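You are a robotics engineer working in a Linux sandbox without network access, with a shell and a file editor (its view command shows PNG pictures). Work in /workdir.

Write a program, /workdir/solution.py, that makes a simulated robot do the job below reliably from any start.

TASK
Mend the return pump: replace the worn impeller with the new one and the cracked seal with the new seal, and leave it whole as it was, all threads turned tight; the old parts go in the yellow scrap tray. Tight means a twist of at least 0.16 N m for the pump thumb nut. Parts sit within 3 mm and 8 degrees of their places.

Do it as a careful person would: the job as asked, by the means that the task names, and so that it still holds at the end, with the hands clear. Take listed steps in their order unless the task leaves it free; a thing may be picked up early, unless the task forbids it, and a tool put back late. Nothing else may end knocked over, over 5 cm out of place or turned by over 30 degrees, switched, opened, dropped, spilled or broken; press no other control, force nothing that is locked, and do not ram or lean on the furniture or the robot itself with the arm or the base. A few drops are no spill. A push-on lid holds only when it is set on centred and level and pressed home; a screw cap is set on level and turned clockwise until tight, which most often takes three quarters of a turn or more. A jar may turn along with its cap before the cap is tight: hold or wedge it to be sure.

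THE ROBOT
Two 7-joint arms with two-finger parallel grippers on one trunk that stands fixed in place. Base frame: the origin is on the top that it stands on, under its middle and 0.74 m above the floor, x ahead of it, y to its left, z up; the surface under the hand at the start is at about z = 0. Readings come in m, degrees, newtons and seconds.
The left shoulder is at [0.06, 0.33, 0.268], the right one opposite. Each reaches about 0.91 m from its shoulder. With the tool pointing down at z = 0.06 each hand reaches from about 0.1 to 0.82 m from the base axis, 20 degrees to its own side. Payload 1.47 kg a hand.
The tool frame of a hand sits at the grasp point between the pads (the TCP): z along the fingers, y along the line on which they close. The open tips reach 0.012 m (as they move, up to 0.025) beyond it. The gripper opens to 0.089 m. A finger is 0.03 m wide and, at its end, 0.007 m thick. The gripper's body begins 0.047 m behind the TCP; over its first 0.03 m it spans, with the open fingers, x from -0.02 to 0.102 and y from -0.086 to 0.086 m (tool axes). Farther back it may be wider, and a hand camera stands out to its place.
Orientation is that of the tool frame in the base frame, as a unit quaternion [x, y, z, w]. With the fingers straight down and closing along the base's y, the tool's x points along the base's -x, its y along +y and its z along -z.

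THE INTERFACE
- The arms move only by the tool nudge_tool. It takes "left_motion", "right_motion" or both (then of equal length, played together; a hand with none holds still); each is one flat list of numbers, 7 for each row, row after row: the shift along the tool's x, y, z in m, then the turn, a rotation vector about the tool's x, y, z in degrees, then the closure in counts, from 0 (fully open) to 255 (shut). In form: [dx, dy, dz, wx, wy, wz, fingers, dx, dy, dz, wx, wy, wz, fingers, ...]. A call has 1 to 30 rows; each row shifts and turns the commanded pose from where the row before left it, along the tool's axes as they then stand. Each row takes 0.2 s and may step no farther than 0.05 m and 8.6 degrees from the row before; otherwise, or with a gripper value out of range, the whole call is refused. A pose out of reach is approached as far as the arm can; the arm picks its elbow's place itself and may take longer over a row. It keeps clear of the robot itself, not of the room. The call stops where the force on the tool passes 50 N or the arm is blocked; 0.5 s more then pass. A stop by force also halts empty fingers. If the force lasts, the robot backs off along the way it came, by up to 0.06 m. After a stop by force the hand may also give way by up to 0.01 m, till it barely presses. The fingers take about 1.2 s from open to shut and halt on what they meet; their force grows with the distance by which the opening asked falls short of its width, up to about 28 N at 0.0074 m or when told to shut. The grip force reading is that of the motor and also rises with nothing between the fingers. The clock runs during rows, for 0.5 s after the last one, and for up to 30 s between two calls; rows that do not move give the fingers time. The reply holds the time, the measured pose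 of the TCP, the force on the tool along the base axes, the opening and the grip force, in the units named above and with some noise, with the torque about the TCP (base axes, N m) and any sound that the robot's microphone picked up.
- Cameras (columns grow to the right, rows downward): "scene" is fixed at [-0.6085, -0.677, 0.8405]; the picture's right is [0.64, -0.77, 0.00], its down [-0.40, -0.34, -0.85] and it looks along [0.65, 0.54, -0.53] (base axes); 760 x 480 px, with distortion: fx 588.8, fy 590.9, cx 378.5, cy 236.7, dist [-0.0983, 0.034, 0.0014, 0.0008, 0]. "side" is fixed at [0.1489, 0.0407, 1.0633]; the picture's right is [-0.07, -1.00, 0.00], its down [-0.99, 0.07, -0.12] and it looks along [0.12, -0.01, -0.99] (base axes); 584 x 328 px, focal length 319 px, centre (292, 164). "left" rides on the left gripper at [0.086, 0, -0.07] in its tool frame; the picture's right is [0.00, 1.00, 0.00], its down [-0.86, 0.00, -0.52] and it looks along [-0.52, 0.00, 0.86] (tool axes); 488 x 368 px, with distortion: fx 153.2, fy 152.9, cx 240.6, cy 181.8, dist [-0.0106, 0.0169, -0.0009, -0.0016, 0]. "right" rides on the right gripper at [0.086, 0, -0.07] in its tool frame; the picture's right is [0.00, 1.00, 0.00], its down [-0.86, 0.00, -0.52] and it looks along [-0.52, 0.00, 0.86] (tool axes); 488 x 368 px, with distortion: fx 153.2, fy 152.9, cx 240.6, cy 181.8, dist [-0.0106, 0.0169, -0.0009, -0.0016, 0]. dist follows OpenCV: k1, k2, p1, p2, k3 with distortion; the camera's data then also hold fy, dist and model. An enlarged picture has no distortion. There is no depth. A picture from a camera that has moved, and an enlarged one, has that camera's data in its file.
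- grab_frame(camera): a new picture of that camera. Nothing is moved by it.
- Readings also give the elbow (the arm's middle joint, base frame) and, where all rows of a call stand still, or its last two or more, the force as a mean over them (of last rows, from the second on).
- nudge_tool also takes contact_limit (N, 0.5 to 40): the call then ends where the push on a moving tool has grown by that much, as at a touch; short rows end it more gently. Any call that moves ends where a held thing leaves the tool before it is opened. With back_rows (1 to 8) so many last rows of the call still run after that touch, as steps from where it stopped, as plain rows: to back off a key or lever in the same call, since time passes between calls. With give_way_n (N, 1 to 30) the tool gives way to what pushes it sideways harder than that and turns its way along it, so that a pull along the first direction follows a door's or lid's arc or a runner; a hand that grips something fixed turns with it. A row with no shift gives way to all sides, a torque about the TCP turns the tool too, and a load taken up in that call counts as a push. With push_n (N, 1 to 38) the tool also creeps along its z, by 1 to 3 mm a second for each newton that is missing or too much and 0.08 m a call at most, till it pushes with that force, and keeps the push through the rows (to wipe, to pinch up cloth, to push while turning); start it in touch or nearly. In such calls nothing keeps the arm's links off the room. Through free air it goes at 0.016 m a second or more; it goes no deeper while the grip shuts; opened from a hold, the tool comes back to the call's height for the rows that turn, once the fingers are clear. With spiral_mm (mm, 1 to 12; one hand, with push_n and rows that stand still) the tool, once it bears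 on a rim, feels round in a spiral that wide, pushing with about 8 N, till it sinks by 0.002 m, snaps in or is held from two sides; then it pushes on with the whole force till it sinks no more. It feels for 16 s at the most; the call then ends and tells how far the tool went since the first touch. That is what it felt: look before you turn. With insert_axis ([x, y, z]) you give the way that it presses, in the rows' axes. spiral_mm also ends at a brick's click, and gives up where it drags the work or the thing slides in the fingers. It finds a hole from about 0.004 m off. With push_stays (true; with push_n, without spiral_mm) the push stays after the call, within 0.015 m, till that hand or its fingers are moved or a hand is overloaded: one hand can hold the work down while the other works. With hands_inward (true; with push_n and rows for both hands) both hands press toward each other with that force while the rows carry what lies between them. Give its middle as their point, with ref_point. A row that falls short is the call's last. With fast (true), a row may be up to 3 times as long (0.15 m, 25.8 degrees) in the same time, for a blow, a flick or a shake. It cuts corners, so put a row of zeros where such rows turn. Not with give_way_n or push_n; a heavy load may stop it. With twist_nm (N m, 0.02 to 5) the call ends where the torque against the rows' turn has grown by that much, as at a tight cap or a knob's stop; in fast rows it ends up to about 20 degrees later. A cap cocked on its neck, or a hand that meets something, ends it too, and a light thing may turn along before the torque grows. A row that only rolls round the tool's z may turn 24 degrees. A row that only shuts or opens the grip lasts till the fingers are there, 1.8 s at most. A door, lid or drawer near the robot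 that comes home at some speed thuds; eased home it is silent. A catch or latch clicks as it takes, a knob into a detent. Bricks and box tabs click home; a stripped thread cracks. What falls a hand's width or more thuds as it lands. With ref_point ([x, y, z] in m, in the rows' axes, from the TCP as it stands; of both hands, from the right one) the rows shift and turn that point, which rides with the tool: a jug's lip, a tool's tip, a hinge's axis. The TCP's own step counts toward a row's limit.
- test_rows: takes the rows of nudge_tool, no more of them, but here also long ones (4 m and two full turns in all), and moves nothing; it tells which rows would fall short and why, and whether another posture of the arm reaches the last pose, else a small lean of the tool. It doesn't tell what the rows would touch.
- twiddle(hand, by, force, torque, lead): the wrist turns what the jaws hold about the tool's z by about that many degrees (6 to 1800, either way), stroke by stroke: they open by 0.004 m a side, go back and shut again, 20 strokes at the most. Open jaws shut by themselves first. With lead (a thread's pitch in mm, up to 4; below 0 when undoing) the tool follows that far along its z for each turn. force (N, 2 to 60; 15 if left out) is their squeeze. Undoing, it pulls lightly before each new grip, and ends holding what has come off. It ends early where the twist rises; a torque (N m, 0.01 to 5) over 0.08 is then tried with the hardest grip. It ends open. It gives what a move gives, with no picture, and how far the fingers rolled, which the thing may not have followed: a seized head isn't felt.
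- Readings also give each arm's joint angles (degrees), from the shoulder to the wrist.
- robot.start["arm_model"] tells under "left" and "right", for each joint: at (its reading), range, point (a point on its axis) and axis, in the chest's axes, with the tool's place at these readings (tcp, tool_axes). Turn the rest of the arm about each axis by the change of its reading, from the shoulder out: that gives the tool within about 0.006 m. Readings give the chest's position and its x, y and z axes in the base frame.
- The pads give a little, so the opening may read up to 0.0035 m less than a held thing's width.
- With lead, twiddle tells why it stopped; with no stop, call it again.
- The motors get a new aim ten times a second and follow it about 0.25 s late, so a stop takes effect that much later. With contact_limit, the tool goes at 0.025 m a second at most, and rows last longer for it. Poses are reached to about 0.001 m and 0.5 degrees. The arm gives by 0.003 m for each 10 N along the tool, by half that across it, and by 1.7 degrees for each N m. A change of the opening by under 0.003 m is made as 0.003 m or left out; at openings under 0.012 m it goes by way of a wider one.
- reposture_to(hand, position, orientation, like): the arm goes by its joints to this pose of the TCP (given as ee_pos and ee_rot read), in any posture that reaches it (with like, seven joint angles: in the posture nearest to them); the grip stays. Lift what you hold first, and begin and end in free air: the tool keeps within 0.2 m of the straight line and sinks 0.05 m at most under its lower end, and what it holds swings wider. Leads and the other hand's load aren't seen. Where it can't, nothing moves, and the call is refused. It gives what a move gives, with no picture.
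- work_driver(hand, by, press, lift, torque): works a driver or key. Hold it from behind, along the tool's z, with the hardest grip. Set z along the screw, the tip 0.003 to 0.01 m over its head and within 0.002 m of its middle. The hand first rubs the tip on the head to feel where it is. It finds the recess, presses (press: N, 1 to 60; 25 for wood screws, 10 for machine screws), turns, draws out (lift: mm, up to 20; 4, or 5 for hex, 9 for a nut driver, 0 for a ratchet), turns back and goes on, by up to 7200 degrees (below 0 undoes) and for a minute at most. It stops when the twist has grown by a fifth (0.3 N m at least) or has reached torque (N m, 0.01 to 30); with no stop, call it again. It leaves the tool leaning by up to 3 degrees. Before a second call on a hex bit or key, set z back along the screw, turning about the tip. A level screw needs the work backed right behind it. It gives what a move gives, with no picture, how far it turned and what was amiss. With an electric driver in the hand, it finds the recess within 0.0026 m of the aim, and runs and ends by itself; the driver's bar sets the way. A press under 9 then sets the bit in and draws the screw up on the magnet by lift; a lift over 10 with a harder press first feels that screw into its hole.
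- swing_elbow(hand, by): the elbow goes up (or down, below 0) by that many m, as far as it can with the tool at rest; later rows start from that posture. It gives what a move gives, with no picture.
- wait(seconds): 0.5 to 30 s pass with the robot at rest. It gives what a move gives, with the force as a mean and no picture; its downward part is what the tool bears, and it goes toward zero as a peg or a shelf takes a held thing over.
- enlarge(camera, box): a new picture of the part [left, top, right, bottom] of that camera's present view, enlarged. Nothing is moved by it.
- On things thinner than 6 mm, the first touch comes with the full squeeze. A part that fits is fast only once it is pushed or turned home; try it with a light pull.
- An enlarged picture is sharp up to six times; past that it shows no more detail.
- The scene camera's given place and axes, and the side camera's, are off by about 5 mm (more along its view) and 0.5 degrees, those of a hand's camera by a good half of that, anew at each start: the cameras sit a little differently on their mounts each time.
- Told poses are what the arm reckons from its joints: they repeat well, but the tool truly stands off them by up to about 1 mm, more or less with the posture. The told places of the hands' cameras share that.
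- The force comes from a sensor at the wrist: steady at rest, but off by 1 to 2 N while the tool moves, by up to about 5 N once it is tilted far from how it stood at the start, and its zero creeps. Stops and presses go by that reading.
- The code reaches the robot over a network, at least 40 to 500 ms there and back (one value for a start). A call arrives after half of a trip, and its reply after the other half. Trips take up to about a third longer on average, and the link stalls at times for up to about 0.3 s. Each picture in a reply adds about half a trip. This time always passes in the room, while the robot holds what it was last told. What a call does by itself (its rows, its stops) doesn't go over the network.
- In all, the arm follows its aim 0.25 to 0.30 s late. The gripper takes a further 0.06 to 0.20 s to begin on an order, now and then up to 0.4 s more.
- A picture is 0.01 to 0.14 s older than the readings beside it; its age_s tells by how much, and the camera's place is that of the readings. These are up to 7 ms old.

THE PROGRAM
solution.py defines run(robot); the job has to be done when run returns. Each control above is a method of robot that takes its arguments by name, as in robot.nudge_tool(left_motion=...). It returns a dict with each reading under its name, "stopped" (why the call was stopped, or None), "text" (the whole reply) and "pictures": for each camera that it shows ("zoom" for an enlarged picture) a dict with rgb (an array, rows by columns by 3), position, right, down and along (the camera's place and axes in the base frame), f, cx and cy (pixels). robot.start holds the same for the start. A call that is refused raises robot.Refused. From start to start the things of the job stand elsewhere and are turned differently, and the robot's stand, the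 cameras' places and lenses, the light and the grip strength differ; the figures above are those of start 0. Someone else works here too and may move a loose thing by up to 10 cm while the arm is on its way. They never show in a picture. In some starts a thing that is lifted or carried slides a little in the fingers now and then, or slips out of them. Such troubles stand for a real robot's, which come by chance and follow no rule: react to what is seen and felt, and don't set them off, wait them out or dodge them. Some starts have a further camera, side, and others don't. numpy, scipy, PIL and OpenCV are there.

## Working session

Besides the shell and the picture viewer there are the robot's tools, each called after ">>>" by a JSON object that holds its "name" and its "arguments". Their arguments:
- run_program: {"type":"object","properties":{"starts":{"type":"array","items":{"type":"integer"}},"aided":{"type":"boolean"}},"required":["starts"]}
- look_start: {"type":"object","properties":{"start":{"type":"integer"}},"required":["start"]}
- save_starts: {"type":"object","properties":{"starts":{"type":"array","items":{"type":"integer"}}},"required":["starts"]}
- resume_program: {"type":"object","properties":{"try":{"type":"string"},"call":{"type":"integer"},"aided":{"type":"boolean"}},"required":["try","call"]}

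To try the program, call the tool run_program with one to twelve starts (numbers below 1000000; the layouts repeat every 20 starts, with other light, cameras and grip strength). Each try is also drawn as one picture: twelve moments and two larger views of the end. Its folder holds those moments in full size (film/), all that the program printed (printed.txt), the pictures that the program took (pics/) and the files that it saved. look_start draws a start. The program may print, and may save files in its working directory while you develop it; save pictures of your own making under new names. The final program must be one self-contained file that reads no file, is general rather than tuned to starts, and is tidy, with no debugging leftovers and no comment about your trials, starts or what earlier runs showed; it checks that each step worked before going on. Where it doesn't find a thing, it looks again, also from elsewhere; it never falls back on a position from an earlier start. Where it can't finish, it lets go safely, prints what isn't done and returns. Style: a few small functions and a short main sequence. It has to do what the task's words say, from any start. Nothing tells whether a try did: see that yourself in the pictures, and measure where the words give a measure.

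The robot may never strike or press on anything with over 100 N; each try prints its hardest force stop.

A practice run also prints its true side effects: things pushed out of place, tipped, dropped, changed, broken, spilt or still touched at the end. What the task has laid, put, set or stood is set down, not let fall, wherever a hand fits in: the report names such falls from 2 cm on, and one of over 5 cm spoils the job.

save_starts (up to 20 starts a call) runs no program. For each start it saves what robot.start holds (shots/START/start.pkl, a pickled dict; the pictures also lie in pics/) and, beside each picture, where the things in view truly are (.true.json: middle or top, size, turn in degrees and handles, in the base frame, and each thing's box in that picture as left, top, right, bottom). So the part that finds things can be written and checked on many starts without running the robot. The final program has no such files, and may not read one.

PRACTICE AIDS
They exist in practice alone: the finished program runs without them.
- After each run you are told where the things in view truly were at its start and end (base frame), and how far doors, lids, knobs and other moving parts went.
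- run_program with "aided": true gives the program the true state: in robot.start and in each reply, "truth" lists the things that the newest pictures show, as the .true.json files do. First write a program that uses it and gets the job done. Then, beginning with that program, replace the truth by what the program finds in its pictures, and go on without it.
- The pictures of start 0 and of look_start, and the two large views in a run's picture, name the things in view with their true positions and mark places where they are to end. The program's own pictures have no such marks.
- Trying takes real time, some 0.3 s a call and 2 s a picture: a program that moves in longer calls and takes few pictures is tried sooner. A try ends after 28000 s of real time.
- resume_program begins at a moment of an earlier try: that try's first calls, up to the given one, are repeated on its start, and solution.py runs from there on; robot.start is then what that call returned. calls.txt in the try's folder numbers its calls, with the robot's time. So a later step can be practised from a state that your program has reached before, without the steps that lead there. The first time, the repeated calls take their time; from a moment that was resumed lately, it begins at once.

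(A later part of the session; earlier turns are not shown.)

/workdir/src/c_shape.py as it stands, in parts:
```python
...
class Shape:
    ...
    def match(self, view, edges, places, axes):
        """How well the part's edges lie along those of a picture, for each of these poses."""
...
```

>>> {"name": "run_program", "arguments": {"starts": [221,224,225,227,229,234,235,238,220,222,228,233]}}

```text
start 221: the program ran to its end; ended at 1012 s after 589 calls; force stops 0; side effects: none; picture: runs/048_start221/film.png
truly, at the start (base frame, m): new seal middle [0.309, -0.259, 0.02], turned -97.0 degrees; new impeller middle [0.35, 0.09, 0.026], turned 89.0 degrees; pump cover middle [0.197, 0.07, 0.108], turned -90.0 degrees; pump thumb nut middle [0.21, 0.118, 0.118], turned -90.0 degrees; pump thumb nut middle [0.21, 0.022, 0.118], turned -90.0 degrees; svc scrap top [0.276, 0.318, 0.004], turned -128.0 degrees; pump leaflet middle [0.573, -0.006, 0.133], turned -95.0 degrees; yellow scrap tray middle [0.276, 0.318, 0.015], turned -128.0 degrees; spares board middle [0.313, -0.219, 0.016], turned -97.0 degrees
truly, at the end (base frame, m): new seal middle [0.21, 0.069, 0.08], turned -176.0 degrees; new impeller middle [0.21, 0.07, 0.07], turned 134.0 degrees; pump cover middle [0.197, 0.071, 0.108], turned -90.0 degrees; pump thumb nut middle [0.21, 0.118, 0.118], turned -59.0 degrees; pump thumb nut middle [0.21, 0.022, 0.118], turned -68.0 degrees; worn impeller middle [0.304, 0.351, 0.03], turned -107.0 degrees; cracked seal middle [0.258, 0.286, 0.007], turned -161.0 degrees; svc scrap top [0.276, 0.318, 0.004], turned -128.0 degrees
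The pump is mended.

start 224: the program ran to its end; ended at 1058 s after 586 calls; force stops 0; side effects: none; picture: runs/048_start224/film.png
truly, at the start (base frame, m): new seal middle [0.189, -0.268, 0.02], turned -117.0 degrees; new impeller middle [0.236, 0.048, 0.026], turned 102.0 degrees; pump cover middle [0.147, 0.07, 0.108], turned -90.0 degrees; pump thumb nut middle [0.16, 0.118, 0.118], turned -90.0 degrees; pump thumb nut middle [0.16, 0.022, 0.118], turned -90.0 degrees; cracked seal middle [0.16, 0.07, 0.081], turned -90.0 degrees; svc scrap top [0.221, 0.317, 0.004], turned -69.0 degrees; pump leaflet middle [0.476, 0.083, 0.133], turned -87.0 degrees; yellow scrap tray middle [0.221, 0.317, 0.015], turned -69.0 degrees; spares board middle [0.207, -0.232, 0.016], turned -117.0 degrees
truly, at the end (base frame, m): new impeller middle [0.16, 0.07, 0.07], turned 177.0 degrees; pump cover middle [0.148, 0.07, 0.108], turned -90.0 degrees; pump thumb nut middle [0.16, 0.118, 0.118], turned -99.0 degrees; pump thumb nut middle [0.16, 0.022, 0.118], turned -11.0 degrees; worn impeller middle [0.206, 0.358, 0.03], turned -162.0 degrees; cracked seal middle [0.234, 0.285, 0.007], turned -150.0 degrees; svc scrap top [0.221, 0.317, 0.004], turned -69.0 degrees
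The pump is mended.

start 225: the program ran to its end; ended at 1183 s after 653 calls; force stops 0; side effects: none; picture: runs/048_start225/film.png
truly, at the start (base frame, m): new seal middle [0.211, -0.133, 0.02], turned -64.0 degrees; new impeller middle [0.199, -0.278, 0.026], turned 124.0 degrees; pump cover middle [0.147, 0.12, 0.108], turned -90.0 degrees; pump thumb nut middle [0.16, 0.168, 0.118], turned -90.0 degrees; pump thumb nut middle [0.16, 0.072, 0.118], turned -90.0 degrees; svc scrap top [0.276, 0.325, 0.004], turned -101.0 degrees; pump leaflet middle [0.499, -0.001, 0.133], turned -100.0 degrees; spares board middle [0.193, -0.097, 0.016], turned -64.0 degrees; yellow scrap tray middle [0.276, 0.325, 0.015], turned -101.0 degrees
truly, at the end (base frame, m): new seal middle [0.16, 0.12, 0.081], turned -76.0 degrees; new impeller middle [0.16, 0.12, 0.07], turned 35.0 degrees; pump cover middle [0.147, 0.121, 0.108], turned -90.0 degrees; pump thumb nut middle [0.16, 0.168, 0.118], turned -109.0 degrees; pump thumb nut middle [0.16, 0.072, 0.118], turned -72.0 degrees; worn impeller middle [0.283, 0.351, 0.02], turned -100.0 degrees; cracked seal middle [0.27, 0.289, 0.007], turned -130.0 degrees; svc scrap top [0.276, 0.326, 0.004], turned -101.0 degrees
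Trouble: the right arm did not get through: stopped in row 21 (right hand): the held thing left the tool; the commanded pose is now the measured one
Trouble: the new seal is not in the fingers
The pump is mended.

start 227: the program ran to its end; ended at 1356 s after 698 calls; force stops 0; side effects: none; picture: runs/048_start227/film.png
truly, at the start (base frame, m): new seal middle [0.284, -0.277, 0.02], turned -110.0 degrees; new impeller middle [0.319, 0.054, 0.026], turned -122.0 degrees; pump cover middle [0.197, 0.07, 0.108], turned -90.0 degrees; pump thumb nut middle [0.21, 0.118, 0.118], turned -90.0 degrees; pump thumb nut middle [0.21, 0.022, 0.118], turned -90.0 degrees; svc scrap top [0.375, 0.244, 0.004], turned -97.0 degrees; pump leaflet middle [0.589, -0.014, 0.133], turned -82.0 degrees; yellow scrap tray middle [0.375, 0.244, 0.015], turned -97.0 degrees; spares board middle [0.298, -0.24, 0.016], turned -110.0 degrees
truly, at the end (base frame, m): new seal middle [0.21, 0.07, 0.081], turned -165.0 degrees; new impeller middle [0.21, 0.069, 0.07], turned -36.0 degrees; pump cover middle [0.197, 0.071, 0.108], turned -90.0 degrees; pump thumb nut middle [0.21, 0.118, 0.118], turned 26.0 degrees; pump thumb nut middle [0.21, 0.022, 0.118], turned 41.0 degrees; worn impeller middle [0.385, 0.283, 0.03], turned -128.0 degrees; cracked seal middle [0.372, 0.207, 0.007], turned -136.0 degrees; svc scrap top [0.376, 0.244, 0.004], turned -97.0 degrees
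Trouble: the new seal is not to be seen where it was
The pump is mended.

start 229: the program ran to its end; ended at 1663 s after 836 calls; force stops 0; side effects: none; picture: runs/048_start229/film.png
truly, at the start (base frame, m): new seal middle [0.27, -0.22, 0.02], turned -90.0 degrees; new impeller middle [0.164, -0.138, 0.026], turned 73.0 degrees; pump cover middle [0.147, 0.07, 0.108], turned -90.0 degrees; pump thumb nut middle [0.16, 0.118, 0.118], turned -90.0 degrees; pump thumb nut middle [0.16, 0.022, 0.118], turned -90.0 degrees; svc scrap top [0.259, 0.341, 0.004], turned -130.0 degrees; pump leaflet middle [0.467, -0.06, 0.133], turned -82.0 degrees; yellow scrap tray middle [0.259, 0.341, 0.015], turned -130.0 degrees; spares board middle [0.27, -0.18, 0.016], turned -90.0 degrees
truly, at the end (base frame, m): new seal middle [0.16, 0.069, 0.081], turned -30.0 degrees; new impeller middle [0.16, 0.07, 0.07], turned 73.0 degrees; pump cover middle [0.146, 0.071, 0.108], turned -90.0 degrees; pump thumb nut middle [0.16, 0.118, 0.118], turned -125.0 degrees; pump thumb nut middle [0.16, 0.022, 0.118], turned -76.0 degrees; worn impeller middle [0.281, 0.357, 0.02], turned -145.0 degrees; cracked seal middle [0.238, 0.313, 0.007], turned -149.0 degrees; svc scrap top [0.259, 0.341, 0.004], turned -130.0 degrees
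Trouble: the right arm did not get through: it fell short
Trouble: the right arm did not get through: it fell short
Trouble: the right arm did not get through: it fell short
Trouble: the right arm did not get through: it fell short
Trouble: the right arm did not get through: it fell short
The pump is mended.

start 234: the program ran to its end; ended at 1076 s after 662 calls; force stops 0; side effects: none; picture: runs/048_start234/film.png
truly, at the start (base frame, m): new seal middle [0.237, -0.267, 0.02], turned -97.0 degrees; new impeller middle [0.126, -0.094, 0.026], turned -143.0 degrees; pump cover middle [0.147, 0.07, 0.108], turned -90.0 degrees; pump thumb nut middle [0.16, 0.118, 0.118], turned -90.0 degrees; pump thumb nut middle [0.16, 0.022, 0.118], turned -90.0 degrees; svc scrap top [0.192, 0.308, 0.004], turned -98.0 degrees; pump leaflet middle [0.448, 0.063, 0.133], turned -92.0 degrees; yellow scrap tray middle [0.192, 0.308, 0.015], turned -98.0 degrees; spares board middle [0.242, -0.227, 0.016], turned -97.0 degrees
truly, at the end (base frame, m): new seal middle [0.16, 0.07, 0.081], turned -170.0 degrees; new impeller middle [0.16, 0.07, 0.07], turned -127.0 degrees; pump cover middle [0.147, 0.07, 0.108], turned -90.0 degrees; pump thumb nut middle [0.16, 0.118, 0.118], turned 53.0 degrees; pump thumb nut middle [0.16, 0.022, 0.118], turned -80.0 degrees; worn impeller middle [0.194, 0.349, 0.03], turned -150.0 degrees; cracked seal middle [0.185, 0.273, 0.007], turned -170.0 degrees; svc scrap top [0.192, 0.308, 0.004], turned -98.0 degrees
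Trouble: the right arm did not get through: it fell short
The pump is mended.

start 235: the program ran to its end; ended at 1132 s after 613 calls; force stops 0; side effects: none; picture: runs/048_start235/film.png
truly, at the start (base frame, m): new seal middle [0.331, -0.084, 0.02], turned -88.0 degrees; new impeller middle [0.116, -0.194, 0.026], turned -176.0 degrees; pump cover middle [0.197, 0.17, 0.108], turned -90.0 degrees; pump thumb nut middle [0.21, 0.218, 0.118], turned -90.0 degrees; pump thumb nut middle [0.21, 0.122, 0.118], turned -90.0 degrees; svc scrap top [0.345, 0.375, 0.004], turned -104.0 degrees; pump leaflet middle [0.543, 0.239, 0.133], turned -93.0 degrees; yellow scrap tray middle [0.345, 0.375, 0.015], turned -104.0 degrees; spares board middle [0.33, -0.044, 0.016], turned -88.0 degrees
truly, at the end (base frame, m): new seal middle [0.21, 0.17, 0.081], turned -15.0 degrees; new impeller middle [0.21, 0.17, 0.07], turned 109.0 degrees; pump cover middle [0.198, 0.17, 0.108], turned -90.0 degrees; pump thumb nut middle [0.21, 0.218, 0.118], turned -85.0 degrees; pump thumb nut middle [0.21, 0.122, 0.118], turned 86.0 degrees; worn impeller middle [0.362, 0.413, 0.03], turned 16.0 degrees; cracked seal middle [0.338, 0.339, 0.007], turned -53.0 degrees; svc scrap top [0.345, 0.375, 0.004], turned -104.0 degrees
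The pump is mended.

start 238: the program ran to its end; ended at 1178 s after 624 calls; force stops 0; side effects: none; picture: runs/048_start238/film.png
truly, at the start (base frame, m): new seal middle [0.262, -0.224, 0.02], turned -100.0 degrees; new impeller middle [0.057, -0.09, 0.026], turned -117.0 degrees; pump cover middle [0.147, 0.07, 0.108], turned -90.0 degrees; pump thumb nut middle [0.16, 0.118, 0.118], turned -90.0 degrees; pump thumb nut middle [0.16, 0.022, 0.118], turned -90.0 degrees; svc scrap top [0.215, 0.316, 0.004], turned -122.0 degrees; pump leaflet middle [0.469, 0.186, 0.133], turned -84.0 degrees; yellow scrap tray middle [0.215, 0.316, 0.015], turned -122.0 degrees; spares board middle [0.269, -0.184, 0.016], turned -100.0 degrees
truly, at the end (base frame, m): new seal middle [0.161, 0.07, 0.081], turned -142.0 degrees; new impeller middle [0.16, 0.07, 0.07], turned -117.0 degrees; pump cover middle [0.147, 0.07, 0.108], turned -90.0 degrees; pump thumb nut middle [0.16, 0.118, 0.118], turned -53.0 degrees; pump thumb nut middle [0.16, 0.022, 0.118], turned -91.0 degrees; worn impeller middle [0.234, 0.352, 0.03], turned -90.0 degrees; svc scrap top [0.215, 0.316, 0.004], turned -122.0 degrees
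Trouble: the right arm did not get through: it fell short
The pump is mended.

start 220: the program ran to its end; ended at 950 s after 586 calls; force stops 0; side effects: none; picture: runs/048_start220/film.png
truly, at the start (base frame, m): new seal middle [0.273, -0.354, 0.02], turned -78.0 degrees; new impeller middle [0.27, -0.054, 0.026], turned -58.0 degrees; pump cover middle [0.197, -0.03, 0.108], turned -90.0 degrees; pump thumb nut middle [0.21, 0.018, 0.118], turned -90.0 degrees; pump thumb nut middle [0.21, -0.078, 0.118], turned -90.0 degrees; svc scrap top [0.188, 0.192, 0.004], turned -54.0 degrees; pump leaflet middle [0.561, 0.042, 0.133], turned -99.0 degrees; spares board middle [0.264, -0.315, 0.016], turned -78.0 degrees; yellow scrap tray middle [0.188, 0.192, 0.015], turned -54.0 degrees
truly, at the end (base frame, m): new seal middle [0.211, -0.031, 0.08], turned -151.0 degrees; new impeller middle [0.21, -0.03, 0.07], turned -103.0 degrees; pump cover middle [0.196, -0.03, 0.108], turned -90.0 degrees; pump thumb nut middle [0.21, 0.018, 0.118], turned -46.0 degrees; pump thumb nut middle [0.21, -0.078, 0.118], turned -67.0 degrees; worn impeller middle [0.164, 0.227, 0.03], turned -136.0 degrees; cracked seal middle [0.209, 0.163, 0.007], turned -59.0 degrees; svc scrap top [0.188, 0.192, 0.004], turned -54.0 degrees
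The pump is mended.

start 222: the program ran to its end; ended at 1187 s after 604 calls; force stops 0; side effects: none; picture: runs/048_start222/film.png
truly, at the start (base frame, m): new seal middle [0.204, -0.356, 0.02], turned -111.0 degrees; new impeller middle [0.12, -0.129, 0.026], turned 123.0 degrees; pump cover middle [0.097, -0.03, 0.108], turned -90.0 degrees; pump thumb nut middle [0.11, 0.018, 0.118], turned -90.0 degrees; pump thumb nut middle [0.11, -0.078, 0.118], turned -90.0 degrees; svc scrap top [0.214, 0.275, 0.004], turned -87.0 degrees; pump leaflet middle [0.451, -0.098, 0.133], turned -96.0 degrees; spares board middle [0.218, -0.319, 0.016], turned -111.0 degrees; yellow scrap tray middle [0.214, 0.275, 0.015], turned -87.0 degrees
truly, at the end (base frame, m): new seal middle [0.11, -0.03, 0.081], turned -158.0 degrees; new impeller middle [0.11, -0.03, 0.07], turned 154.0 degrees; pump cover middle [0.097, -0.03, 0.108], turned -90.0 degrees; pump thumb nut middle [0.11, 0.018, 0.118], turned -68.0 degrees; pump thumb nut middle [0.11, -0.078, 0.118], turned -26.0 degrees; worn impeller middle [0.213, 0.318, 0.03], turned -120.0 degrees; cracked seal middle [0.218, 0.24, 0.007], turned -52.0 degrees; svc scrap top [0.214, 0.275, 0.004], turned -87.0 degrees
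Trouble: the left arm did not get through: stopped in row 13 (left hand): the held thing left the tool; the commanded pose is now the measured one
Trouble: the cover is not in the fingers
The pump is mended.

start 228: the program ran to its end; ended at 1045 s after 596 calls; force stops 0; side effects: none; picture: runs/048_start228/film.png
truly, at the start (base frame, m): new seal middle [0.265, -0.296, 0.02], turned -70.0 degrees; new impeller middle [0.275, -0.44, 0.026], turned 136.0 degrees; pump cover middle [0.147, -0.08, 0.108], turned -90.0 degrees; pump thumb nut middle [0.16, -0.032, 0.118], turned -90.0 degrees; pump thumb nut middle [0.16, -0.128, 0.118], turned -90.0 degrees; svc scrap top [0.217, 0.097, 0.004], turned -102.0 degrees; pump leaflet middle [0.452, -0.002, 0.133], turned -85.0 degrees
truly, at the end (base frame, m): new seal middle [0.161, -0.08, 0.081], turned -131.0 degrees; new impeller middle [0.16, -0.08, 0.07], turned -118.0 degrees; pump cover middle [0.147, -0.08, 0.108], turned -90.0 degrees; pump thumb nut middle [0.16, -0.032, 0.118], turned -73.0 degrees; pump thumb nut middle [0.16, -0.128, 0.118], turned -70.0 degrees; worn impeller middle [0.223, 0.137, 0.03], turned -90.0 degrees; cracked seal middle [0.21, 0.064, 0.007], turned -15.0 degrees; svc scrap top [0.217, 0.096, 0.004], turned -102.0 degrees
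The pump is mended.

start 233: the program ran to its end; ended at 1359 s after 727 calls; force stops 0; side effects: none; picture: runs/048_start233/film.png
truly, at the start (base frame, m): new seal middle [0.359, -0.09, 0.02], turned -151.0 degrees; new impeller middle [0.456, -0.121, 0.015], turned -131.0 degrees; pump cover middle [0.57, 0.103, 0.108], turned 180.0 degrees; pump thumb nut middle [0.618, 0.09, 0.118], turned 180.0 degrees; pump thumb nut middle [0.522, 0.09, 0.118], turned 180.0 degrees; svc scrap top [0.808, 0.067, 0.004], turned 149.0 degrees; spares board middle [0.394, -0.07, 0.016], turned -151.0 degrees; pump leaflet middle [0.651, -0.27, 0.133], turned -178.0 degrees
truly, at the end (base frame, m): new seal middle [0.571, 0.089, 0.081], turned -120.0 degrees; new impeller middle [0.57, 0.09, 0.07], turned 105.0 degrees; pump cover middle [0.57, 0.102, 0.108], turned 179.0 degrees; pump thumb nut middle [0.618, 0.09, 0.118], turned -24.0 degrees; pump thumb nut middle [0.522, 0.09, 0.118], turned -148.0 degrees; worn impeller middle [0.825, 0.05, 0.019], turned 127.0 degrees; cracked seal middle [0.773, 0.088, 0.007], turned -104.0 degrees; svc scrap top [0.808, 0.066, 0.004], turned 149.0 degrees
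Trouble: the new impeller is not to be seen where it was
Trouble: the right arm did not get through: stopped in row 6 (right hand): the arm was blocked (forearm on something outside); the commanded pose is now the measured one
Trouble: the right arm did not get through: stopped in row 2 (right hand): the arm was blocked (forearm on something outside); the commanded pose is now the measured one
Trouble: the right arm did not get through: stopped in row 1 (right hand): the arm was blocked (forearm on something outside); the commanded pose is now the measured one
The pump is mended.
```

```bash
cd /workdir; grep -a -B14 -A5 "TROUBLE the right arm" runs/048_start233/log.txt | cut -c1-250 | head -90
```

```text
420 nud r t 742.1 [0.5243, -0.0334, 0.0503] F [0.7, 0.9, 0.6] gap 0.0379 27.6 q [27, 38, -5, 95, 33, 66, 46]  
421 nud r t 743.6 [0.5244, -0.0339, 0.085] F [1.0, 0.6, 0.4] gap 0.0379 27.4 q [26, 35, -5, 94, 32, 69, 48]  
# low way new impeller False False 0.081 [118 118 118 122 125 128 131 133 136 138 139 140 141 142 142 142 142 142 142 141 140]
422 nud r t 745.6 [0.5491, -0.0558, 0.1408] F [1.1, 0.8, 0.3] gap 0.0379 28.0 q [24, 34, -6, 87, 30, 78, 49]  
423 nud r t 747.0 [0.5485, -0.0555, 0.1993] F [0.9, 1.0, 0.7] gap 0.0379 28.0 q [23, 30, -6, 82, 29, 85, 53]  
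424 nud r t 751.2 [0.4785, -0.0041, 0.1999] F [-1.0, -0.3, 0.2] gap 0.0379 27.9 q [42, -2, -7, 136, -76, 11, 88]  
425 nud r t 753.1 [0.4791, -0.0041, 0.0833] F [-0.7, -0.4, 0.1] gap 0.0379 27.8 q [44, 16, -7, 129, -122, 12, 136]  
426 nud r t 756.1 [0.4783, -0.0036, 0.0588] F [-0.9, -0.1, 0.8] gap 0.0379 27.8 q [42, 20, -4, 128, -129, 15, 144] {'contact_limit': 3} ["stopped in row 11 (right hand): the force on the tool changed by as much as was asked; the commanded pose now li
# set down 0.0008
427 nud r t 757.5 [0.4786, -0.0041, 0.0589] F [-0.7, -0.2, 0.8] gap 0.0489 0.1 q [41, 20, -4, 128, -130, 15, 145]  
428 nud r t 758.9 [0.4661, -0.009, 0.0737] F [-0.9, 0.0, 0.6] gap 0.0489 0.1 q [42, 16, -4, 131, -127, 14, 142]  
429 nud r t 761.1 [0.4178, -0.0253, 0.1252] F [-1.0, -0.4, 0.8] gap 0.0489 0.1 q [44, 0, -5, 143, -111, 14, 126]  
430 nud r t 762.8 [0.4174, -0.0253, 0.1994] F [-0.9, -0.5, 0.4] gap 0.0489 0.0 q [44, -13, -5, 148, -78, 14, 91]  
431 nud r t 765.5 [0.4174, -0.0124, 0.2622] F [-1.0, -0.3, 0.4] gap 0.0489 0.1 q [52, -19, -8, 145, -58, 22, 72]  ['the right forearm leant on something, up to 23 N', 'stops so far: 1', 'stopped in row 6 (right hand): the arm was blocked (forearm on 
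# TROUBLE the right arm did not get through: stopped in row 6 (right hand): the arm was blocked (forearm on something outside); the commanded pose is now the measured one
432 nud r t 766.5 [0.4173, -0.0127, 0.2619] F [-1.1, -0.3, 0.4] gap 0.0489 0.0 q [52, -19, -8, 145, -58, 22, 72]  ['stops so far: 1']
# STEP fit the new impeller after call 432
433 nud r t 767.9 [0.4169, -0.0108, 0.2917] F [-0.7, -0.4, 0.6] gap 0.0484 0.0 q [54, -22, -9, 143, -51, 27, 64]  ['the right forearm leant on something, up to 58 N', 'hardest press of base, trunk or arm so far: 58 N', 'stops so far: 2', 'stopped in 
# TROUBLE the right arm did not get through: stopped in row 2 (right hand): the arm was blocked (forearm on something outside); the commanded pose is now the measured one
434 nud r t 769.0 [0.4167, -0.0108, 0.2915] F [-0.8, -0.5, 0.6] gap 0.0484 0.0 q [54, -22, -9, 143, -51, 27, 64]  ['the right forearm leant on something, up to 11 N', 'hardest press of base, trunk or arm so far: 58 N', 'stops so far: 2']
# STEP fit the new impeller after call 434
435 nud r t 770.5 [0.4161, -0.0103, 0.2946] F [-0.7, -0.7, 0.7] gap 0.0484 0.0 q [55, -22, -9, 142, -49, 28, 63]  ['the right forearm leant on something, up to 55 N', 'hardest press of base, trunk or arm so far: 58 N', 'stops so far: 3', 'stopped in 
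# TROUBLE the right arm did not get through: stopped in row 1 (right hand): the arm was blocked (forearm on something outside); the commanded pose is now the measured one
436 nud r t 771.5 [0.4159, -0.0102, 0.2945] F [-0.6, -0.7, 0.6] gap 0.0484 0.1 q [55, -22, -9, 142, -49, 28, 63]  ['the right forearm leant on something, up to 15 N', 'hardest press of base, trunk or arm so far: 58 N', 'stops so far: 3']
# STEP fit the new impeller after call 436
437 nud r t 772.5 [0.4151, -0.0095, 0.2972] F [-0.8, -0.3, 0.7] gap 0.0489 0.1 q [55, -22, -9, 142, -48, 29, 62]  ['the right forearm leant on something, up to 43 N', 'hardest press of base, trunk or arm so far: 58 N', 'stops so far: 3']
438 rep r t 773.5 [0.4153, -0.0098, 0.2966] F [-0.8, -0.1, 0.6] gap 0.0489 0.1 q [55, -22, -9, 142, -48, 29, 62]  ['the right forearm leant on something, up to 50 N', 'hardest press of base, trunk or arm so far: 58 N', 'stops so far: 4', 'stopped (ri
439 rep r t 776.4 [0.4948, -0.1273, 0.85] F [-0.8, -0.5, 0.6] gap 0.0489 0.2 q [29, -3, -4, 47, 0, 66, 0]  ['the right forearm leant on something, up to 9 N', 'hardest press of base, trunk or arm so far: 58 N', 'stops so far: 4']
```

```bash
cd /workdir; for s in 229 234 238; do echo "=== $s"; grep -a -B5 "TROUBLE" runs/048_start$s/log.txt | cut -c1-270 | head -40; done
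```

```text
=== 229
245 nud r t 447.0 [0.1606, 0.0704, 0.1221] F [0.5, 0.4, -0.8] gap 0.038 28.0 q [73, -2, 2, 138, 0, 44, -14]  
246 nud r t 448.4 [0.1604, 0.07, 0.1567] F [0.5, 0.8, -0.6] gap 0.038 27.9 q [73, -5, 3, 135, 0, 50, -14]  
# low way worn impeller True True 0.098 [204 204 204 204 204 164 145 145 145 145 145 145 145 145 145 145 145 145 144]
247 test right ok
248 nud r t 453.2 [0.2804, 0.3479, 0.1467] F [0.2, 0.7, -0.9] gap 0.038 28.1 q [72, 68, 0, 24, 0, 88, -18]  
# TROUBLE the right arm did not get through: it fell short
--
291 nud r t 548.5 [0.2979, 0.0489, 0.075] F [0.4, 0.7, -0.9] gap 0.038 27.7 q [68, 10, -10, 132, 3, 38, -35] {'contact_limit': 12} 
292 nud r t 550.1 [0.298, 0.0485, 0.11] F [0.5, 0.9, -0.5] gap 0.038 27.8 q [68, 6, -10, 131, 2, 44, -34]  
# low way worn impeller True True 0.06 [143 143 143 143 143 143 143 143 143 143 143 143 143 143 144 144 144 144 144 143 142]
293 test right ok
294 nud r t 554.3 [0.2783, 0.3486, 0.1457] F [0.4, 0.8, -0.1] gap 0.038 28.0 q [73, 69, -3, 22, 3, 89, -19]  
# TROUBLE the right arm did not get through: it fell short
--
335 nud r t 644.4 [0.2991, 0.0487, 0.0754] F [0.7, 0.8, -1.0] gap 0.038 27.2 q [65, 10, -7, 133, 2, 37, -34] {'contact_limit': 12} 
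336 nud r t 646.7 [0.2978, 0.0496, 0.1103] F [0.5, 0.9, -0.6] gap 0.038 27.6 q [65, 6, -7, 131, 1, 43, -33]  
# low way worn impeller True True 0.06 [143 143 143 143 143 143 143 143 143 143 143 143 143 143 144 144 144 144 144 143 142]
337 test right ok
338 nud r t 651.0 [0.2792, 0.3496, 0.1427] F [0.0, 0.8, -0.6] gap 0.038 27.8 q [73, 68, -3, 24, 3, 87, -18]  
# TROUBLE the right arm did not get through: it fell short
--
379 nud r t 739.0 [0.2975, 0.0477, 0.0756] F [0.9, 0.4, -0.9] gap 0.038 27.7 q [67, 10, -9, 133, 3, 37, -34] {'contact_limit': 12} 
380 nud r t 740.4 [0.2972, 0.0473, 0.1102] F [0.4, 0.5, -0.6] gap 0.038 27.5 q [67, 5, -9, 132, 1, 43, -33]  
# low way worn impeller True True 0.06 [143 143 143 143 143 143 143 143 143 143 143 143 143 143 144 144 144 144 144 143 142]
381 test right ok
382 nud r t 744.6 [0.2771, 0.3481, 0.1431] F [0.7, 0.5, -0.6] gap 0.038 27.2 q [73, 66, -3, 29, 3, 85, -18]  
# TROUBLE the right arm did not get through: it fell short
--
423 nud r t 836.4 [0.2992, 0.0466, 0.0745] F [0.8, 0.5, -0.9] gap 0.038 28.3 q [68, 10, -11, 133, 3, 37, -35] {'contact_limit': 12} 
424 nud r t 837.9 [0.2993, 0.0468, 0.1097] F [0.8, 0.8, -0.8] gap 0.038 28.0 q [68, 6, -11, 132, 2, 43, -34]  
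# low way worn impeller True True 0.061 [143 143 143 143 143 143 143 143 143 143 143 143 143 143 144 144 144 144 144 143 142]
425 test right ok
426 nud r t 842.1 [0.2793, 0.3481, 0.1427] F [0.9, 0.7, -0.9] gap 0.038 28.4 q [73, 66, -4, 28, 3, 86, -19]  
# TROUBLE the right arm did not get through: it fell short
=== 234
281 nud r t 418.6 [0.1245, 0.0784, 0.1155] F [-0.1, 0.0, -0.3] gap 0.0105 27.7 q [75, 0, 9, 137, -10, 45, 16]  
282 nud r t 419.8 [0.1246, 0.0778, 0.1512] F [-0.3, 0.1, -0.6] gap 0.0105 27.9 q [75, -4, 9, 135, -8, 50, 15]  
# low way cracked seal True True 0.076 [165 165 165 165 165 165 107 107 108 108 110 111 113 114 116 118 119 121 122 123 125 125]
283 test right ok
284 nud r t 422.9 [0.1812, 0.267, 0.1085] F [0.0, 0.0, -0.3] gap 0.0105 27.9 q [74, 34, 8, 89, -14, 58, 14]  
# TROUBLE the right arm did not get through: it fell short
=== 238
277 nud r t 479.5 [0.126, 0.0788, 0.117] F [-0.4, -0.2, 0.4] gap 0.0105 27.6 q [72, 0, 12, 137, -10, 44, 16]  
278 nud r t 480.9 [0.1259, 0.0787, 0.1517] F [-0.4, -0.7, 0.0] gap 0.0105 27.6 q [72, -4, 12, 134, -8, 51, 14]  
# low way cracked seal True True 0.076 [165 166 166 166 166 165 107 107 107 107 109 110 112 113 115 117 119 120 122 123 125 125]
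279 test right ok
280 nud r t 484.6 [0.1832, 0.2645, 0.1066] F [-0.6, -0.8, 0.1] gap 0.0105 27.8 q [72, 34, 11, 90, -16, 58, 14]  
# TROUBLE the right arm did not get through: it fell short
```

View /workdir/runs/048_start233/film.png

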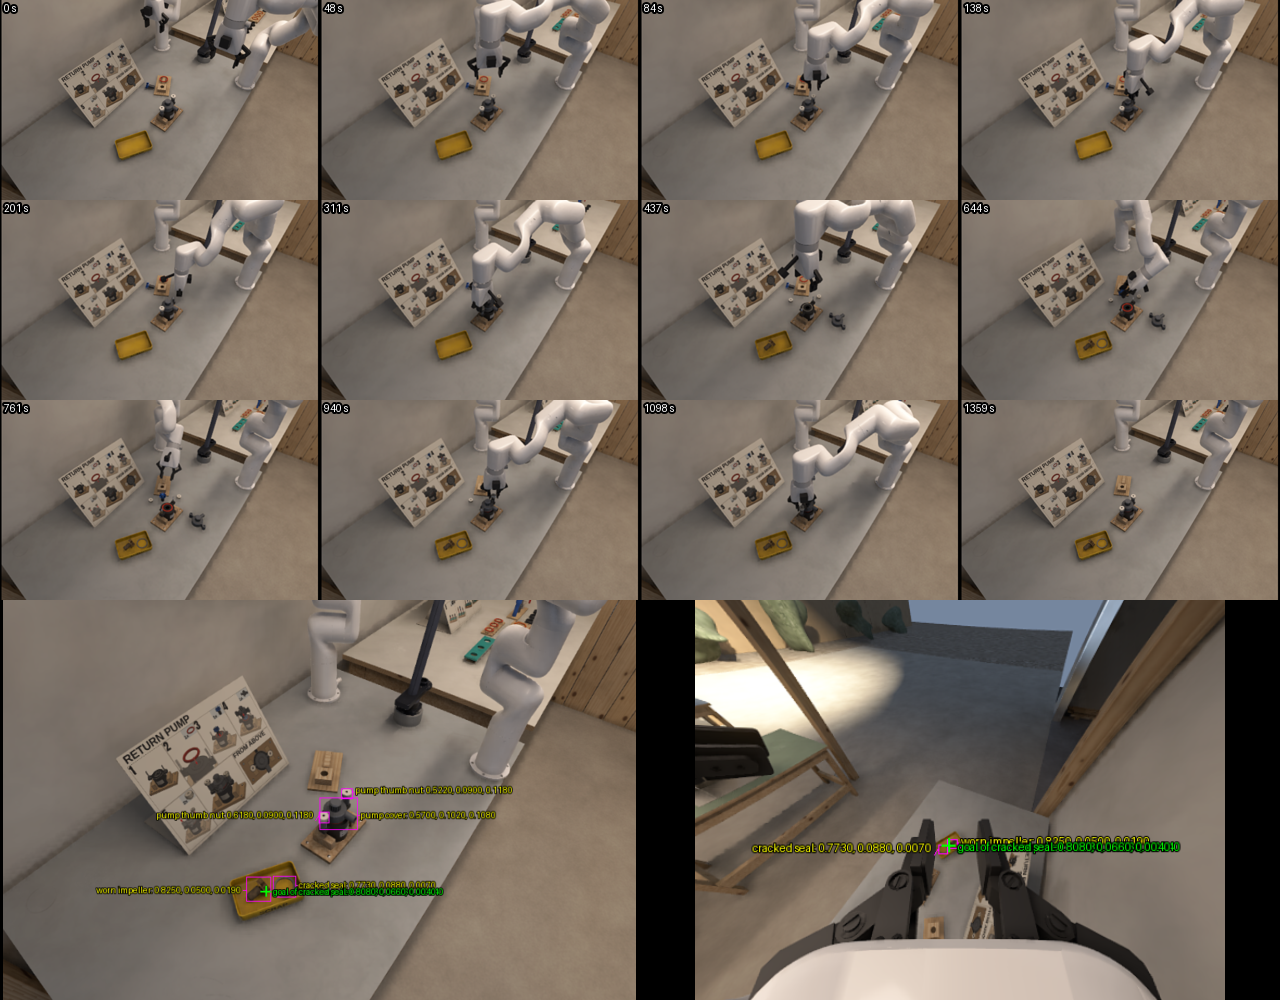

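```bash
cd /workdir; grep -a -c "leant on" runs/04[3-8]_*/log.txt | grep -v ":0"; echo; ls -d runs/*start{13,33,53,113,133,153,213,233} 2>/dev/null | tr '\n' ' '; echo; cat > /tmp/elb.py <<'E'
import re,sys,numpy as np,glob
for f in sys.argv[1:]:
    rows=[]
    step=''
    for l in open(f,errors='ignore'):
        if l.startswith('# STEP'): step=l[7:30].strip()
        m=re.match(r'(\d+) (\w+) ([lr]) t [\d.]+ (\[.*?\]).* q (\[.*?\])',l)
        if m:
            q=np.radians(eval(m[5])); s=1 if m[3]=='r' else -1
            out=0.293*np.sin(q[1])+0.0525*np.cos(q[1])
            rows.append((round(-out*np.sin(q[0]),3),int(m[1]),m[3],m[4],m[5],step,'leant' in l))
    print(f)
    for r in sorted([r for r in rows if r[2]=='r'],reverse=True)[:12]: print('  ',r)
E
python3 /tmp/elb.py runs/048_start233/log.txt $(ls runs/04[0-3]_start1[135]3/log.txt 2>/dev/null)
```

```text
runs/043_start153/log.txt:14
runs/048_start233/log.txt:8

runs/020_start13 runs/022_start13 runs/022_start33 runs/032_start13 runs/037_start113 runs/043_start153 runs/044_start213 runs/048_start233 
runs/048_start233/log.txt
   (np.float64(0.05), 438, 'r', '[0.4153, -0.0098, 0.2966]', '[55, -22, -9, 142, -48, 29, 62]', 'fit the new impeller af', True)
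   (np.float64(0.05), 437, 'r', '[0.4151, -0.0095, 0.2972]', '[55, -22, -9, 142, -48, 29, 62]', 'fit the new impeller af', True)
   (np.float64(0.05), 436, 'r', '[0.4159, -0.0102, 0.2945]', '[55, -22, -9, 142, -49, 28, 63]', 'fit the new impeller af', True)
   (np.float64(0.05), 435, 'r', '[0.4161, -0.0103, 0.2946]', '[55, -22, -9, 142, -49, 28, 63]', 'fit the new impeller af', True)
   (np.float64(0.049), 434, 'r', '[0.4167, -0.0108, 0.2915]', '[54, -22, -9, 143, -51, 27, 64]', 'fit the new impeller af', True)
   (np.float64(0.049), 433, 'r', '[0.4169, -0.0108, 0.2917]', '[54, -22, -9, 143, -51, 27, 64]', 'fit the new impeller af', True)
   (np.float64(0.036), 432, 'r', '[0.4173, -0.0127, 0.2619]', '[52, -19, -8, 145, -58, 22, 72]', 'fit the new impeller af', False)
   (np.float64(0.036), 431, 'r', '[0.4174, -0.0124, 0.2622]', '[52, -19, -8, 145, -58, 22, 72]', 'fit the new impeller af', True)
   (np.float64(0.01), 430, 'r', '[0.4174, -0.0253, 0.1994]', '[44, -13, -5, 148, -78, 14, 91]', 'fit the new impeller af', False)
   (np.float64(-0.006), 360, 'r', '[0.4576, -0.1323, 0.3006]', '[22, -7, 4, 112, 1, 74, 119]', 'fit the new impeller af', False)
   (np.float64(-0.007), 350, 'r', '[0.4583, -0.1318, 0.3401]', '[26, -7, 0, 106, 0, 81, 0]', 'fit the new impeller af', False)
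   (np.float64(-0.007), 349, 'r', '[0.4578, -0.1322, 0.3396]', '[26, -7, 0, 106, 0, 81, 0]', 'fit the new impeller af', False)
runs/043_start153/log.txt
   (np.float64(0.091), 602, 'r', '[0.0938, 0.0324, 0.5935]', '[87, -28, -2, 92, 1, 88, 7]', 'take the cover off afte', True)
   (np.float64(0.082), 657, 'r', '[0.0207, -0.0038, 0.5347]', '[139, -35, -21, 98, -19, 99, -53]', 'take the cover off afte', True)
   (np.float64(0.074), 658, 'r', '[0.0229, -0.0014, 0.5386]', '[145, -36, -23, 97, -22, 100, -48]', 'take the cover off afte', True)
   (np.float64(0.074), 645, 'r', '[-0.0063, -0.0257, 0.5047]', '[148, -38, -22, 102, -20, 101, -58]', 'take the cover off afte', True)
   (np.float64(0.074), 644, 'r', '[-0.0232, -0.046, 0.4805]', '[149, -39, -20, 107, -18, 102, -65]', 'take the cover off afte', True)
   (np.float64(0.074), 643, 'r', '[-0.0366, -0.0667, 0.4607]', '[150, -40, -19, 110, -17, 103, -71]', 'take the cover off afte', False)
   (np.float64(0.074), 642, 'r', '[-0.0366, -0.0667, 0.4606]', '[150, -40, -19, 110, -17, 103, -71]', 'take the cover off afte', True)
   (np.float64(0.072), 641, 'r', '[-0.047, -0.0759, 0.4651]', '[151, -40, -18, 110, -16, 104, -78]', 'take the cover off afte', True)
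   (np.float64(0.07), 633, 'r', '[-0.1438, -0.1093, 0.3673]', '[152, -40, -11, 129, -11, 86, -97]', 'take the cover off afte', True)
   (np.float64(0.067), 636, 'r', '[-0.0899, -0.0953, 0.4497]', '[152, -39, -13, 114, -14, 100, -80]', 'take the cover off afte', True)
   (np.float64(0.067), 635, 'r', '[-0.094, -0.0916, 0.4217]', '[152, -39, -11, 118, -18, 98, -85]', 'take the cover off afte', True)
   (np.float64(0.067), 634, 'r', '[-0.11, -0.0947, 0.3887]', '[152, -39, -9, 125, -19, 93, -89]', 'take the cover off afte', True)
```

```bash
cd /workdir; grep -a -o "stopped[^]]*" runs/043_start153/log.txt runs/048_start233/log.txt | grep -v "changed by as much\|twist\|torque" | sed 's/row [0-9]*/row N/' | cut -c1-190 | sort | uniq -c; grep -a -h -o "the arm was blocked[^;]*" runs/0[34]*/log.txt | sort | uniq -c; echo; grep -a -h "low way" runs/048_*/log.txt | awk '{ok=($0 ~ /True True/); n[ok]++} END{print "low ways used",n[1],"not",n[0]}'; grep -a "low way" runs/048_*/log.txt | grep -v "True True" | cut -c1-200
```

```text
      9 runs/043_start153/log.txt:stopped (right hand): the arm was blocked (upper arm on something outside); the commanded pose is now the measured one'
      4 runs/043_start153/log.txt:stopped (right hand): the arm was blocked; the commanded pose is now the measured one'
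      1 runs/043_start153/log.txt:stopped in row N (left hand): the held thing left the tool; the commanded pose is now the measured one
      1 runs/043_start153/log.txt:stopped in row N (left hand): the held thing left the tool; the commanded pose is now the measured one'
      1 runs/048_start233/log.txt:stopped (right hand): the arm was blocked (forearm on something outside); the commanded pose is now the measured one'
      3 runs/048_start233/log.txt:stopped in row N (right hand): the arm was blocked (forearm on something outside); the commanded pose is now the measured one
      3 runs/048_start233/log.txt:stopped in row N (right hand): the arm was blocked (forearm on something outside); the commanded pose is now the measured one'
      5 the arm was blocked
      2 the arm was blocked (arm near the other arm)
      1 the arm was blocked (arm near the robot's body)
      7 the arm was blocked (forearm on something outside)
      4 the arm was blocked (hand on something outside)
      9 the arm was blocked (upper arm on something outside)
      1 the arm was blocked (upper arm on the other arm)

low ways used 120 not 19
runs/048_start228/log.txt:# low way thumb nut True False -0.045 [184 184 184 184 184 178 123 111 111 111 111 111 111 111 111 111 111 111 111 111 111 111 111 111]
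runs/048_start228/log.txt:# low way thumb nut True False -0.09 [184 184 184 183 171 123 111 111 111 111 111 111 111 111 111 111 111 111 111 111 111 111 111 111 111 111 111 111 111 111]
runs/048_start228/log.txt:# low way cover True False -0.084 [198 198 198 198 198 194 139 139 139 139 139 139 139 139 139 139 139 139 139 139 139 139 139 139 139 139 139 139 139 139 139 139 139 139]
runs/048_start228/log.txt:# low way new impeller True False 0.006 [147 147 147 147 147 147 147 147 147 147 147 147 147 147 147 147 147 147 147 147 147 147 147 147 147 147 167 206 206 206 206 206]
runs/048_start228/log.txt:# low way cover True False -0.084 [139 139 139 139 139 139 139 139 139 139 139 139 139 139 139 139 139 139 139 139 139 139 139 139 139 139 139 139 139 194 198 198 198 198 198
runs/048_start228/log.txt:# low way thumb nut True False -0.045 [111 111 111 111 111 111 111 111 111 111 111 111 111 111 111 111 111 123 178 184 184 184 184 184]
runs/048_start228/log.txt:# low way thumb nut True False -0.09 [111 111 111 111 111 111 111 111 111 111 111 111 111 111 111 111 111 111 111 111 111 111 111 111 110 123 171 178 184 184 184]
runs/048_start229/log.txt:# low way thumb nut True False 0.0 [184 184 184 184 178 123 111 111 111 111 111 111 111 111 111 111 111 111 111 111 111]
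runs/048_start229/log.txt:# low way cover True False 0.007 [198 198 198 198 198 195 139 139 139 139 139 139 139 139 139 139 139 139 139 139 139]
runs/048_start229/log.txt:# low way cover True False 0.006 [139 139 139 139 139 139 139 139 139 139 139 139 139 139 139 194 198 198 198 198 198]
runs/048_start229/log.txt:# low way thumb nut True False 0.0 [111 111 111 111 111 111 111 111 111 111 111 111 111 111 111 158 178 184 184 184]
runs/048_start233/log.txt:# low way new impeller False False 0.08 [119 119 119 119 119 119 119 124 128 132 135 137 139 140 140 140 140 140]
runs/048_start233/log.txt:# low way new impeller False False 0.081 [118 118 118 122 125 128 131 133 136 138 139 140 141 142 142 142 142 142 142 141 140]
runs/048_start234/log.txt:# low way cover True False -0.017 [198 198 198 198 198 194 193 139 139 139 139 139 139 139 139 139 139 139 139 139 139]
runs/048_start234/log.txt:# low way cover True False -0.016 [139 139 139 139 139 139 139 139 139 139 139 139 139 139 193 194 198 198 198 198 198]
runs/048_start235/log.txt:# low way cover True False 0.006 [198 198 198 198 194 162 158 139 139 139 139 139 139 139 139 139 139 139 139]
runs/048_start235/log.txt:# low way cover True False 0.006 [139 139 139 139 139 139 139 139 139 139 139 139 158 162 194 198 198 198 198]
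runs/048_start238/log.txt:# low way cover True False 0.006 [198 198 198 198 194 194 139 139 139 139 139 139 139 139 139 139 139 139 139]
runs/048_start238/log.txt:# low way cover True False 0.006 [139 139 139 139 139 139 139 139 139 139 139 139 139 194 194 198 198 198 198]
```

```bash
cd /workdir; for s in 225 222 227; do echo "=== $s"; grep -a -B4 -A3 "TROUBLE" runs/048_start$s/log.txt | cut -c1-220 | head -12;  grep -a "^# fit" runs/048_start$s/log.txt | cut -c1-160; done; echo; grep -a -h "^# set down\|^# home\|^# seal" runs/048_*/log.txt | sed 's/[-0-9.e]* *$//' | sort | uniq -c; grep -a -h "^# home after" runs/048_*/log.txt | tr '\n' ' '
```

```text
=== 225
309 nud r t 518.6 [0.2107, -0.1093, 0.0911] F [-0.1, 0.0, 0.0] gap 0.0116 27.9 q [54, -22, 4, 162, -3, 45, 61]  
# low way new seal True True 0.076 [107 107 107 107 107 107 108 108 108 108 108 109 109 109 109 109 109 109 167 167 167 167 167 167]
310 test right ok
311 nud r t 523.7 [0.1705, 0.0138, 0.1617] F [0.0, -0.1, -0.1] gap 0.0 22.4 q [78, -17, -4, 146, -6, 50, -12]  ['stopped in row 21 (right hand): the held thing left the tool; the commanded pose is now the measured one']
# TROUBLE the right arm did not get through: stopped in row 21 (right hand): the held thing left the tool; the commanded pose is now the measured one
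312 nud r t 525.1 [0.1709, 0.0138, 0.162] F [0.0, -0.2, 0.0] gap 0.0181 0.0 q [78, -17, -4, 146, -6, 50, -12]  
313 nud r t 526.1 [0.1709, 0.0138, 0.162] F [0.1, 0.0, -0.1] gap 0.0181 0.1 q [78, -17, -4, 146, -6, 50, -12]  
314 nud r t 527.3 [0.1706, 0.0133, 0.1997] F [0.1, -0.2, -0.2] gap 0.0181 0.0 q [78, -20, -4, 142, -6, 57, -12]  
# fit new seal guess [0.17  0.014 0.002] 3 score 0.00 [0.197 0.016 0.029] 98
# fit new seal guess [ 0.246 -0.012  0.008] 3 score 0.91 [ 0.246 -0.011  0.002] 179
=== 222
212 nud l t 371.9 [0.1102, -0.03, 0.1905] F [0.1, -0.2, -0.4] gap 0.03 27.7 q [65, -19, 16, 142, 6, 56, 77]  
# low way cover True True 0.051 [206 206 206 198 186 159 159 139 139 139 139 139 139 139 139 139 139 139 139]
213 test left ok
214 nud l t 375.6 [0.2748, 0.0013, 0.139] F [-0.1, -0.1, 0.3] gap 0.0 17.6 q [54, -7, 3, 141, 1, 46, 50]  ['heard: thud', 'stopped in row 13 (left hand): the held thing left the tool; the commanded pose is now the measur
# TROUBLE the left arm did not get through: stopped in row 13 (left hand): the held thing left the tool; the commanded pose is now the measured one
215 nud l t 377.2 [0.2746, 0.0013, 0.1386] F [-0.1, -0.1, 0.2] gap 0.0446 0.0 q [54, -7, 3, 141, 1, 46, 50]  
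216 nud l t 378.4 [0.2746, 0.0013, 0.1386] F [0.0, -0.1, 0.2] gap 0.0446 0.1 q [54, -7, 3, 141, 1, 46, 50]  
217 nud l t 380.0 [0.2744, 0.001, 0.2004] F [0.0, 0.1, -0.4] gap 0.0446 0.0 q [53, -13, 4, 135, 1, 58, 50]  
# fit cover guess [0.275 0.001 0.025] 3 score 0.55 [ 0.252 -0.004  0.023] 0
# fit cover guess [ 0.252 -0.004  0.023] 3 score 0.56 [ 0.251 -0.005  0.023] 0
=== 227
# seal press -0.0001
322 nud l t 574.8 [0.2101, 0.0704, 0.1684] F [-0.3, 0.4, 0.1] gap 0.0407 0.0 q [41, -32, 18, 155, 12, 56, -54]  
323 pic left
# sight new seal 0.008 [ -9.2 -14.4   3.1]
# TROUBLE the new seal is not to be seen where it was
324 nud l t 576.4 [0.2097, 0.0708, 0.1679] F [-0.2, -0.1, -0.2] gap 0.0407 0.0 q [41, -32, 18, 155, 12, 56, -54]  
325 nud l t 577.7 [0.2096, 0.0704, 0.2002] F [-0.6, 0.0, -0.6] gap 0.0407 0.1 q [41, -34, 17, 151, 11, 62, -54]  
# STEP fit the new seal after call 325
# fit new seal guess [0.21  0.071 0.08 ] 3 score 0.88 [0.199 0.056 0.082] 5
# fit new seal guess [0.199 0.056 0.082] 3 score 0.87 [0.199 0.056 0.082] 174
# fit new seal guess [0.234 0.2   0.003] 3 score 0.94 [0.234 0.2   0.001] 179

      8 # home after spiral 
     12 # home cover 
     12 # home new impeller 
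     24 # home thumb nut 
     13 # seal press 
     13 # seal touch 
     69 # set down 
# home after spiral -0.0001 # home after spiral -0.0003 # home after spiral -0.0002 # home after spiral 0.0002 # home after spiral -0.0005 # home after spiral 0.0002 # home after spiral -0.0001 # home after spiral 0.0001 
```

```bash
cd /workdir; grep -a -B24 "seal press" runs/048_start227/log.txt | head -26 | cut -c1-200; grep -a -H "seal touch" runs/048_*/log.txt | sed 's/runs.048_start//;s/.log.txt:# seal touch//' | tr '\n' ';'; echo; grep -a -H "home after spiral" -B2 runs/048_*/log.txt | grep "# home [a-z]* *[a-z]* 0" | grep -v after | sed 's/runs.048_start//;s/.log.txt-# home//' | tr '\n' ';'; echo; grep -a -h "^# home" runs/043_*/log.txt | sed 's/[-0-9.e]* *$//' | sort | uniq -c
```

```text
302 pic left
# sight new seal 0.03 [-2.4  3.6 -0.5]
303 nud l t 540.8 [0.296, -0.2559, 0.0943] F [-0.4, 0.4, 0.2] gap 0.0177 0.1 q [62, 36, 5, 90, 4, 50, 34]  
304 pic left
# sight new seal 0.03 [ 0.4 -0.  -0.1]
305 nud l t 543.2 [0.2964, -0.2546, 0.0615] F [-0.5, 0.9, -0.3] gap 0.0177 0.0 q [63, 39, 5, 91, 4, 46, 34]  
306 nud l t 545.1 [0.2969, -0.2533, 0.0613] F [-0.3, 0.7, -0.5] gap 0.0177 0.0 q [62, 39, 5, 91, 4, 46, 34]  
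307 nud l t 547.7 [0.2952, -0.255, 0.0425] F [-0.6, 0.0, -0.1] gap 0.0177 0.0 q [63, 41, 5, 91, 4, 44, 34] {'contact_limit': 4} ["stopped in row 8 (left hand): the force on the tool changed by as much
308 nud l t 549.4 [0.2953, -0.2551, 0.0424] F [-0.8, 0.3, 0.0] gap 0.0108 27.9 q [63, 41, 5, 91, 4, 44, 34]  
309 nud l t 551.1 [0.2953, -0.2555, 0.0546] F [-0.5, 0.4, -0.5] gap 0.0108 27.8 q [63, 40, 5, 91, 3, 45, 34]  
310 nud l t 552.6 [0.2956, -0.2551, 0.0893] F [-0.1, 0.1, -0.5] gap 0.0108 27.8 q [62, 37, 5, 90, 3, 49, 34]  
# low way new seal True True 0.076 [107 107 107 107 107 108 108 108 108 109 109 109 109 109 109 109 109 109 109 168 168 168 168 168 168]
311 test left ok
312 nud l t 560.0 [0.2307, 0.0646, 0.1241] F [-0.6, 0.4, -0.2] gap 0.0053 26.0 q [39, -20, 17, 154, 11, 49, -57]  
313 nud l t 561.1 [0.2318, 0.0642, 0.1156] F [1.0, -1.8, 2.6] gap 0.0048 26.1 q [39, -18, 17, 154, 11, 46, -58]  
314 nud l t 562.2 [0.2318, 0.0638, 0.1148] F [1.6, -0.9, 2.4] gap 0.0048 26.4 q [39, -18, 17, 154, 11, 46, -58]  
315 nud l t 563.3 [0.2317, 0.0638, 0.1147] F [1.4, -1.3, 2.5] gap 0.0048 27.0 q [39, -18, 17, 154, 11, 46, -58]  
316 nud l t 564.8 [0.2312, 0.0644, 0.1121] F [-0.6, 0.2, -0.1] gap 0.0048 26.3 q [39, -18, 17, 155, 11, 46, -58] {'contact_limit': 3} ["stopped in row 3 (left hand): the force on the tool changed by a
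# seal touch 0.0069
317 nud l t 566.3 [0.2307, 0.0645, 0.1123] F [-0.6, 0.5, -0.2] gap 0.0179 0.0 q [39, -18, 17, 155, 12, 46, -58]  
318 nud l t 567.8 [0.2308, 0.0651, 0.1374] F [-0.7, 0.4, -0.1] gap 0.0179 0.1 q [39, -22, 17, 153, 11, 51, -58]  
319 nud l t 569.5 [0.231, 0.0651, 0.1374] F [-0.6, 0.3, -0.2] gap 0.0407 0.0 q [39, -22, 17, 153, 11, 51, -58]  
320 nud l t 570.5 [0.2097, 0.0703, 0.12] F [-0.5, 0.2, -0.5] gap 0.0407 0.2 q [41, -25, 20, 159, 12, 45, -54]  
321 nud l t 573.5 [0.2092, 0.071, 0.1079] F [-1.9, 0.8, 1.6] gap 0.0412 0.5 q [41, -23, 21, 160, 12, 43, -54] {'contact_limit': 10} ["stopped in row 10 (left hand): the force on the tool changed by as
# seal press -0.0001
--
220 0.002;221 0.0028;222 0.0018;224 0.0015;225 0.0015;227 0.0069;227 0.0012;228 0.0002;229 0.0004;233 0.0018;234 0.0016;235 0.0012;238 0.0006;

      7 # home after spiral 
     10 # home cover 
     10 # home new impeller 
     20 # home thumb nut 
```

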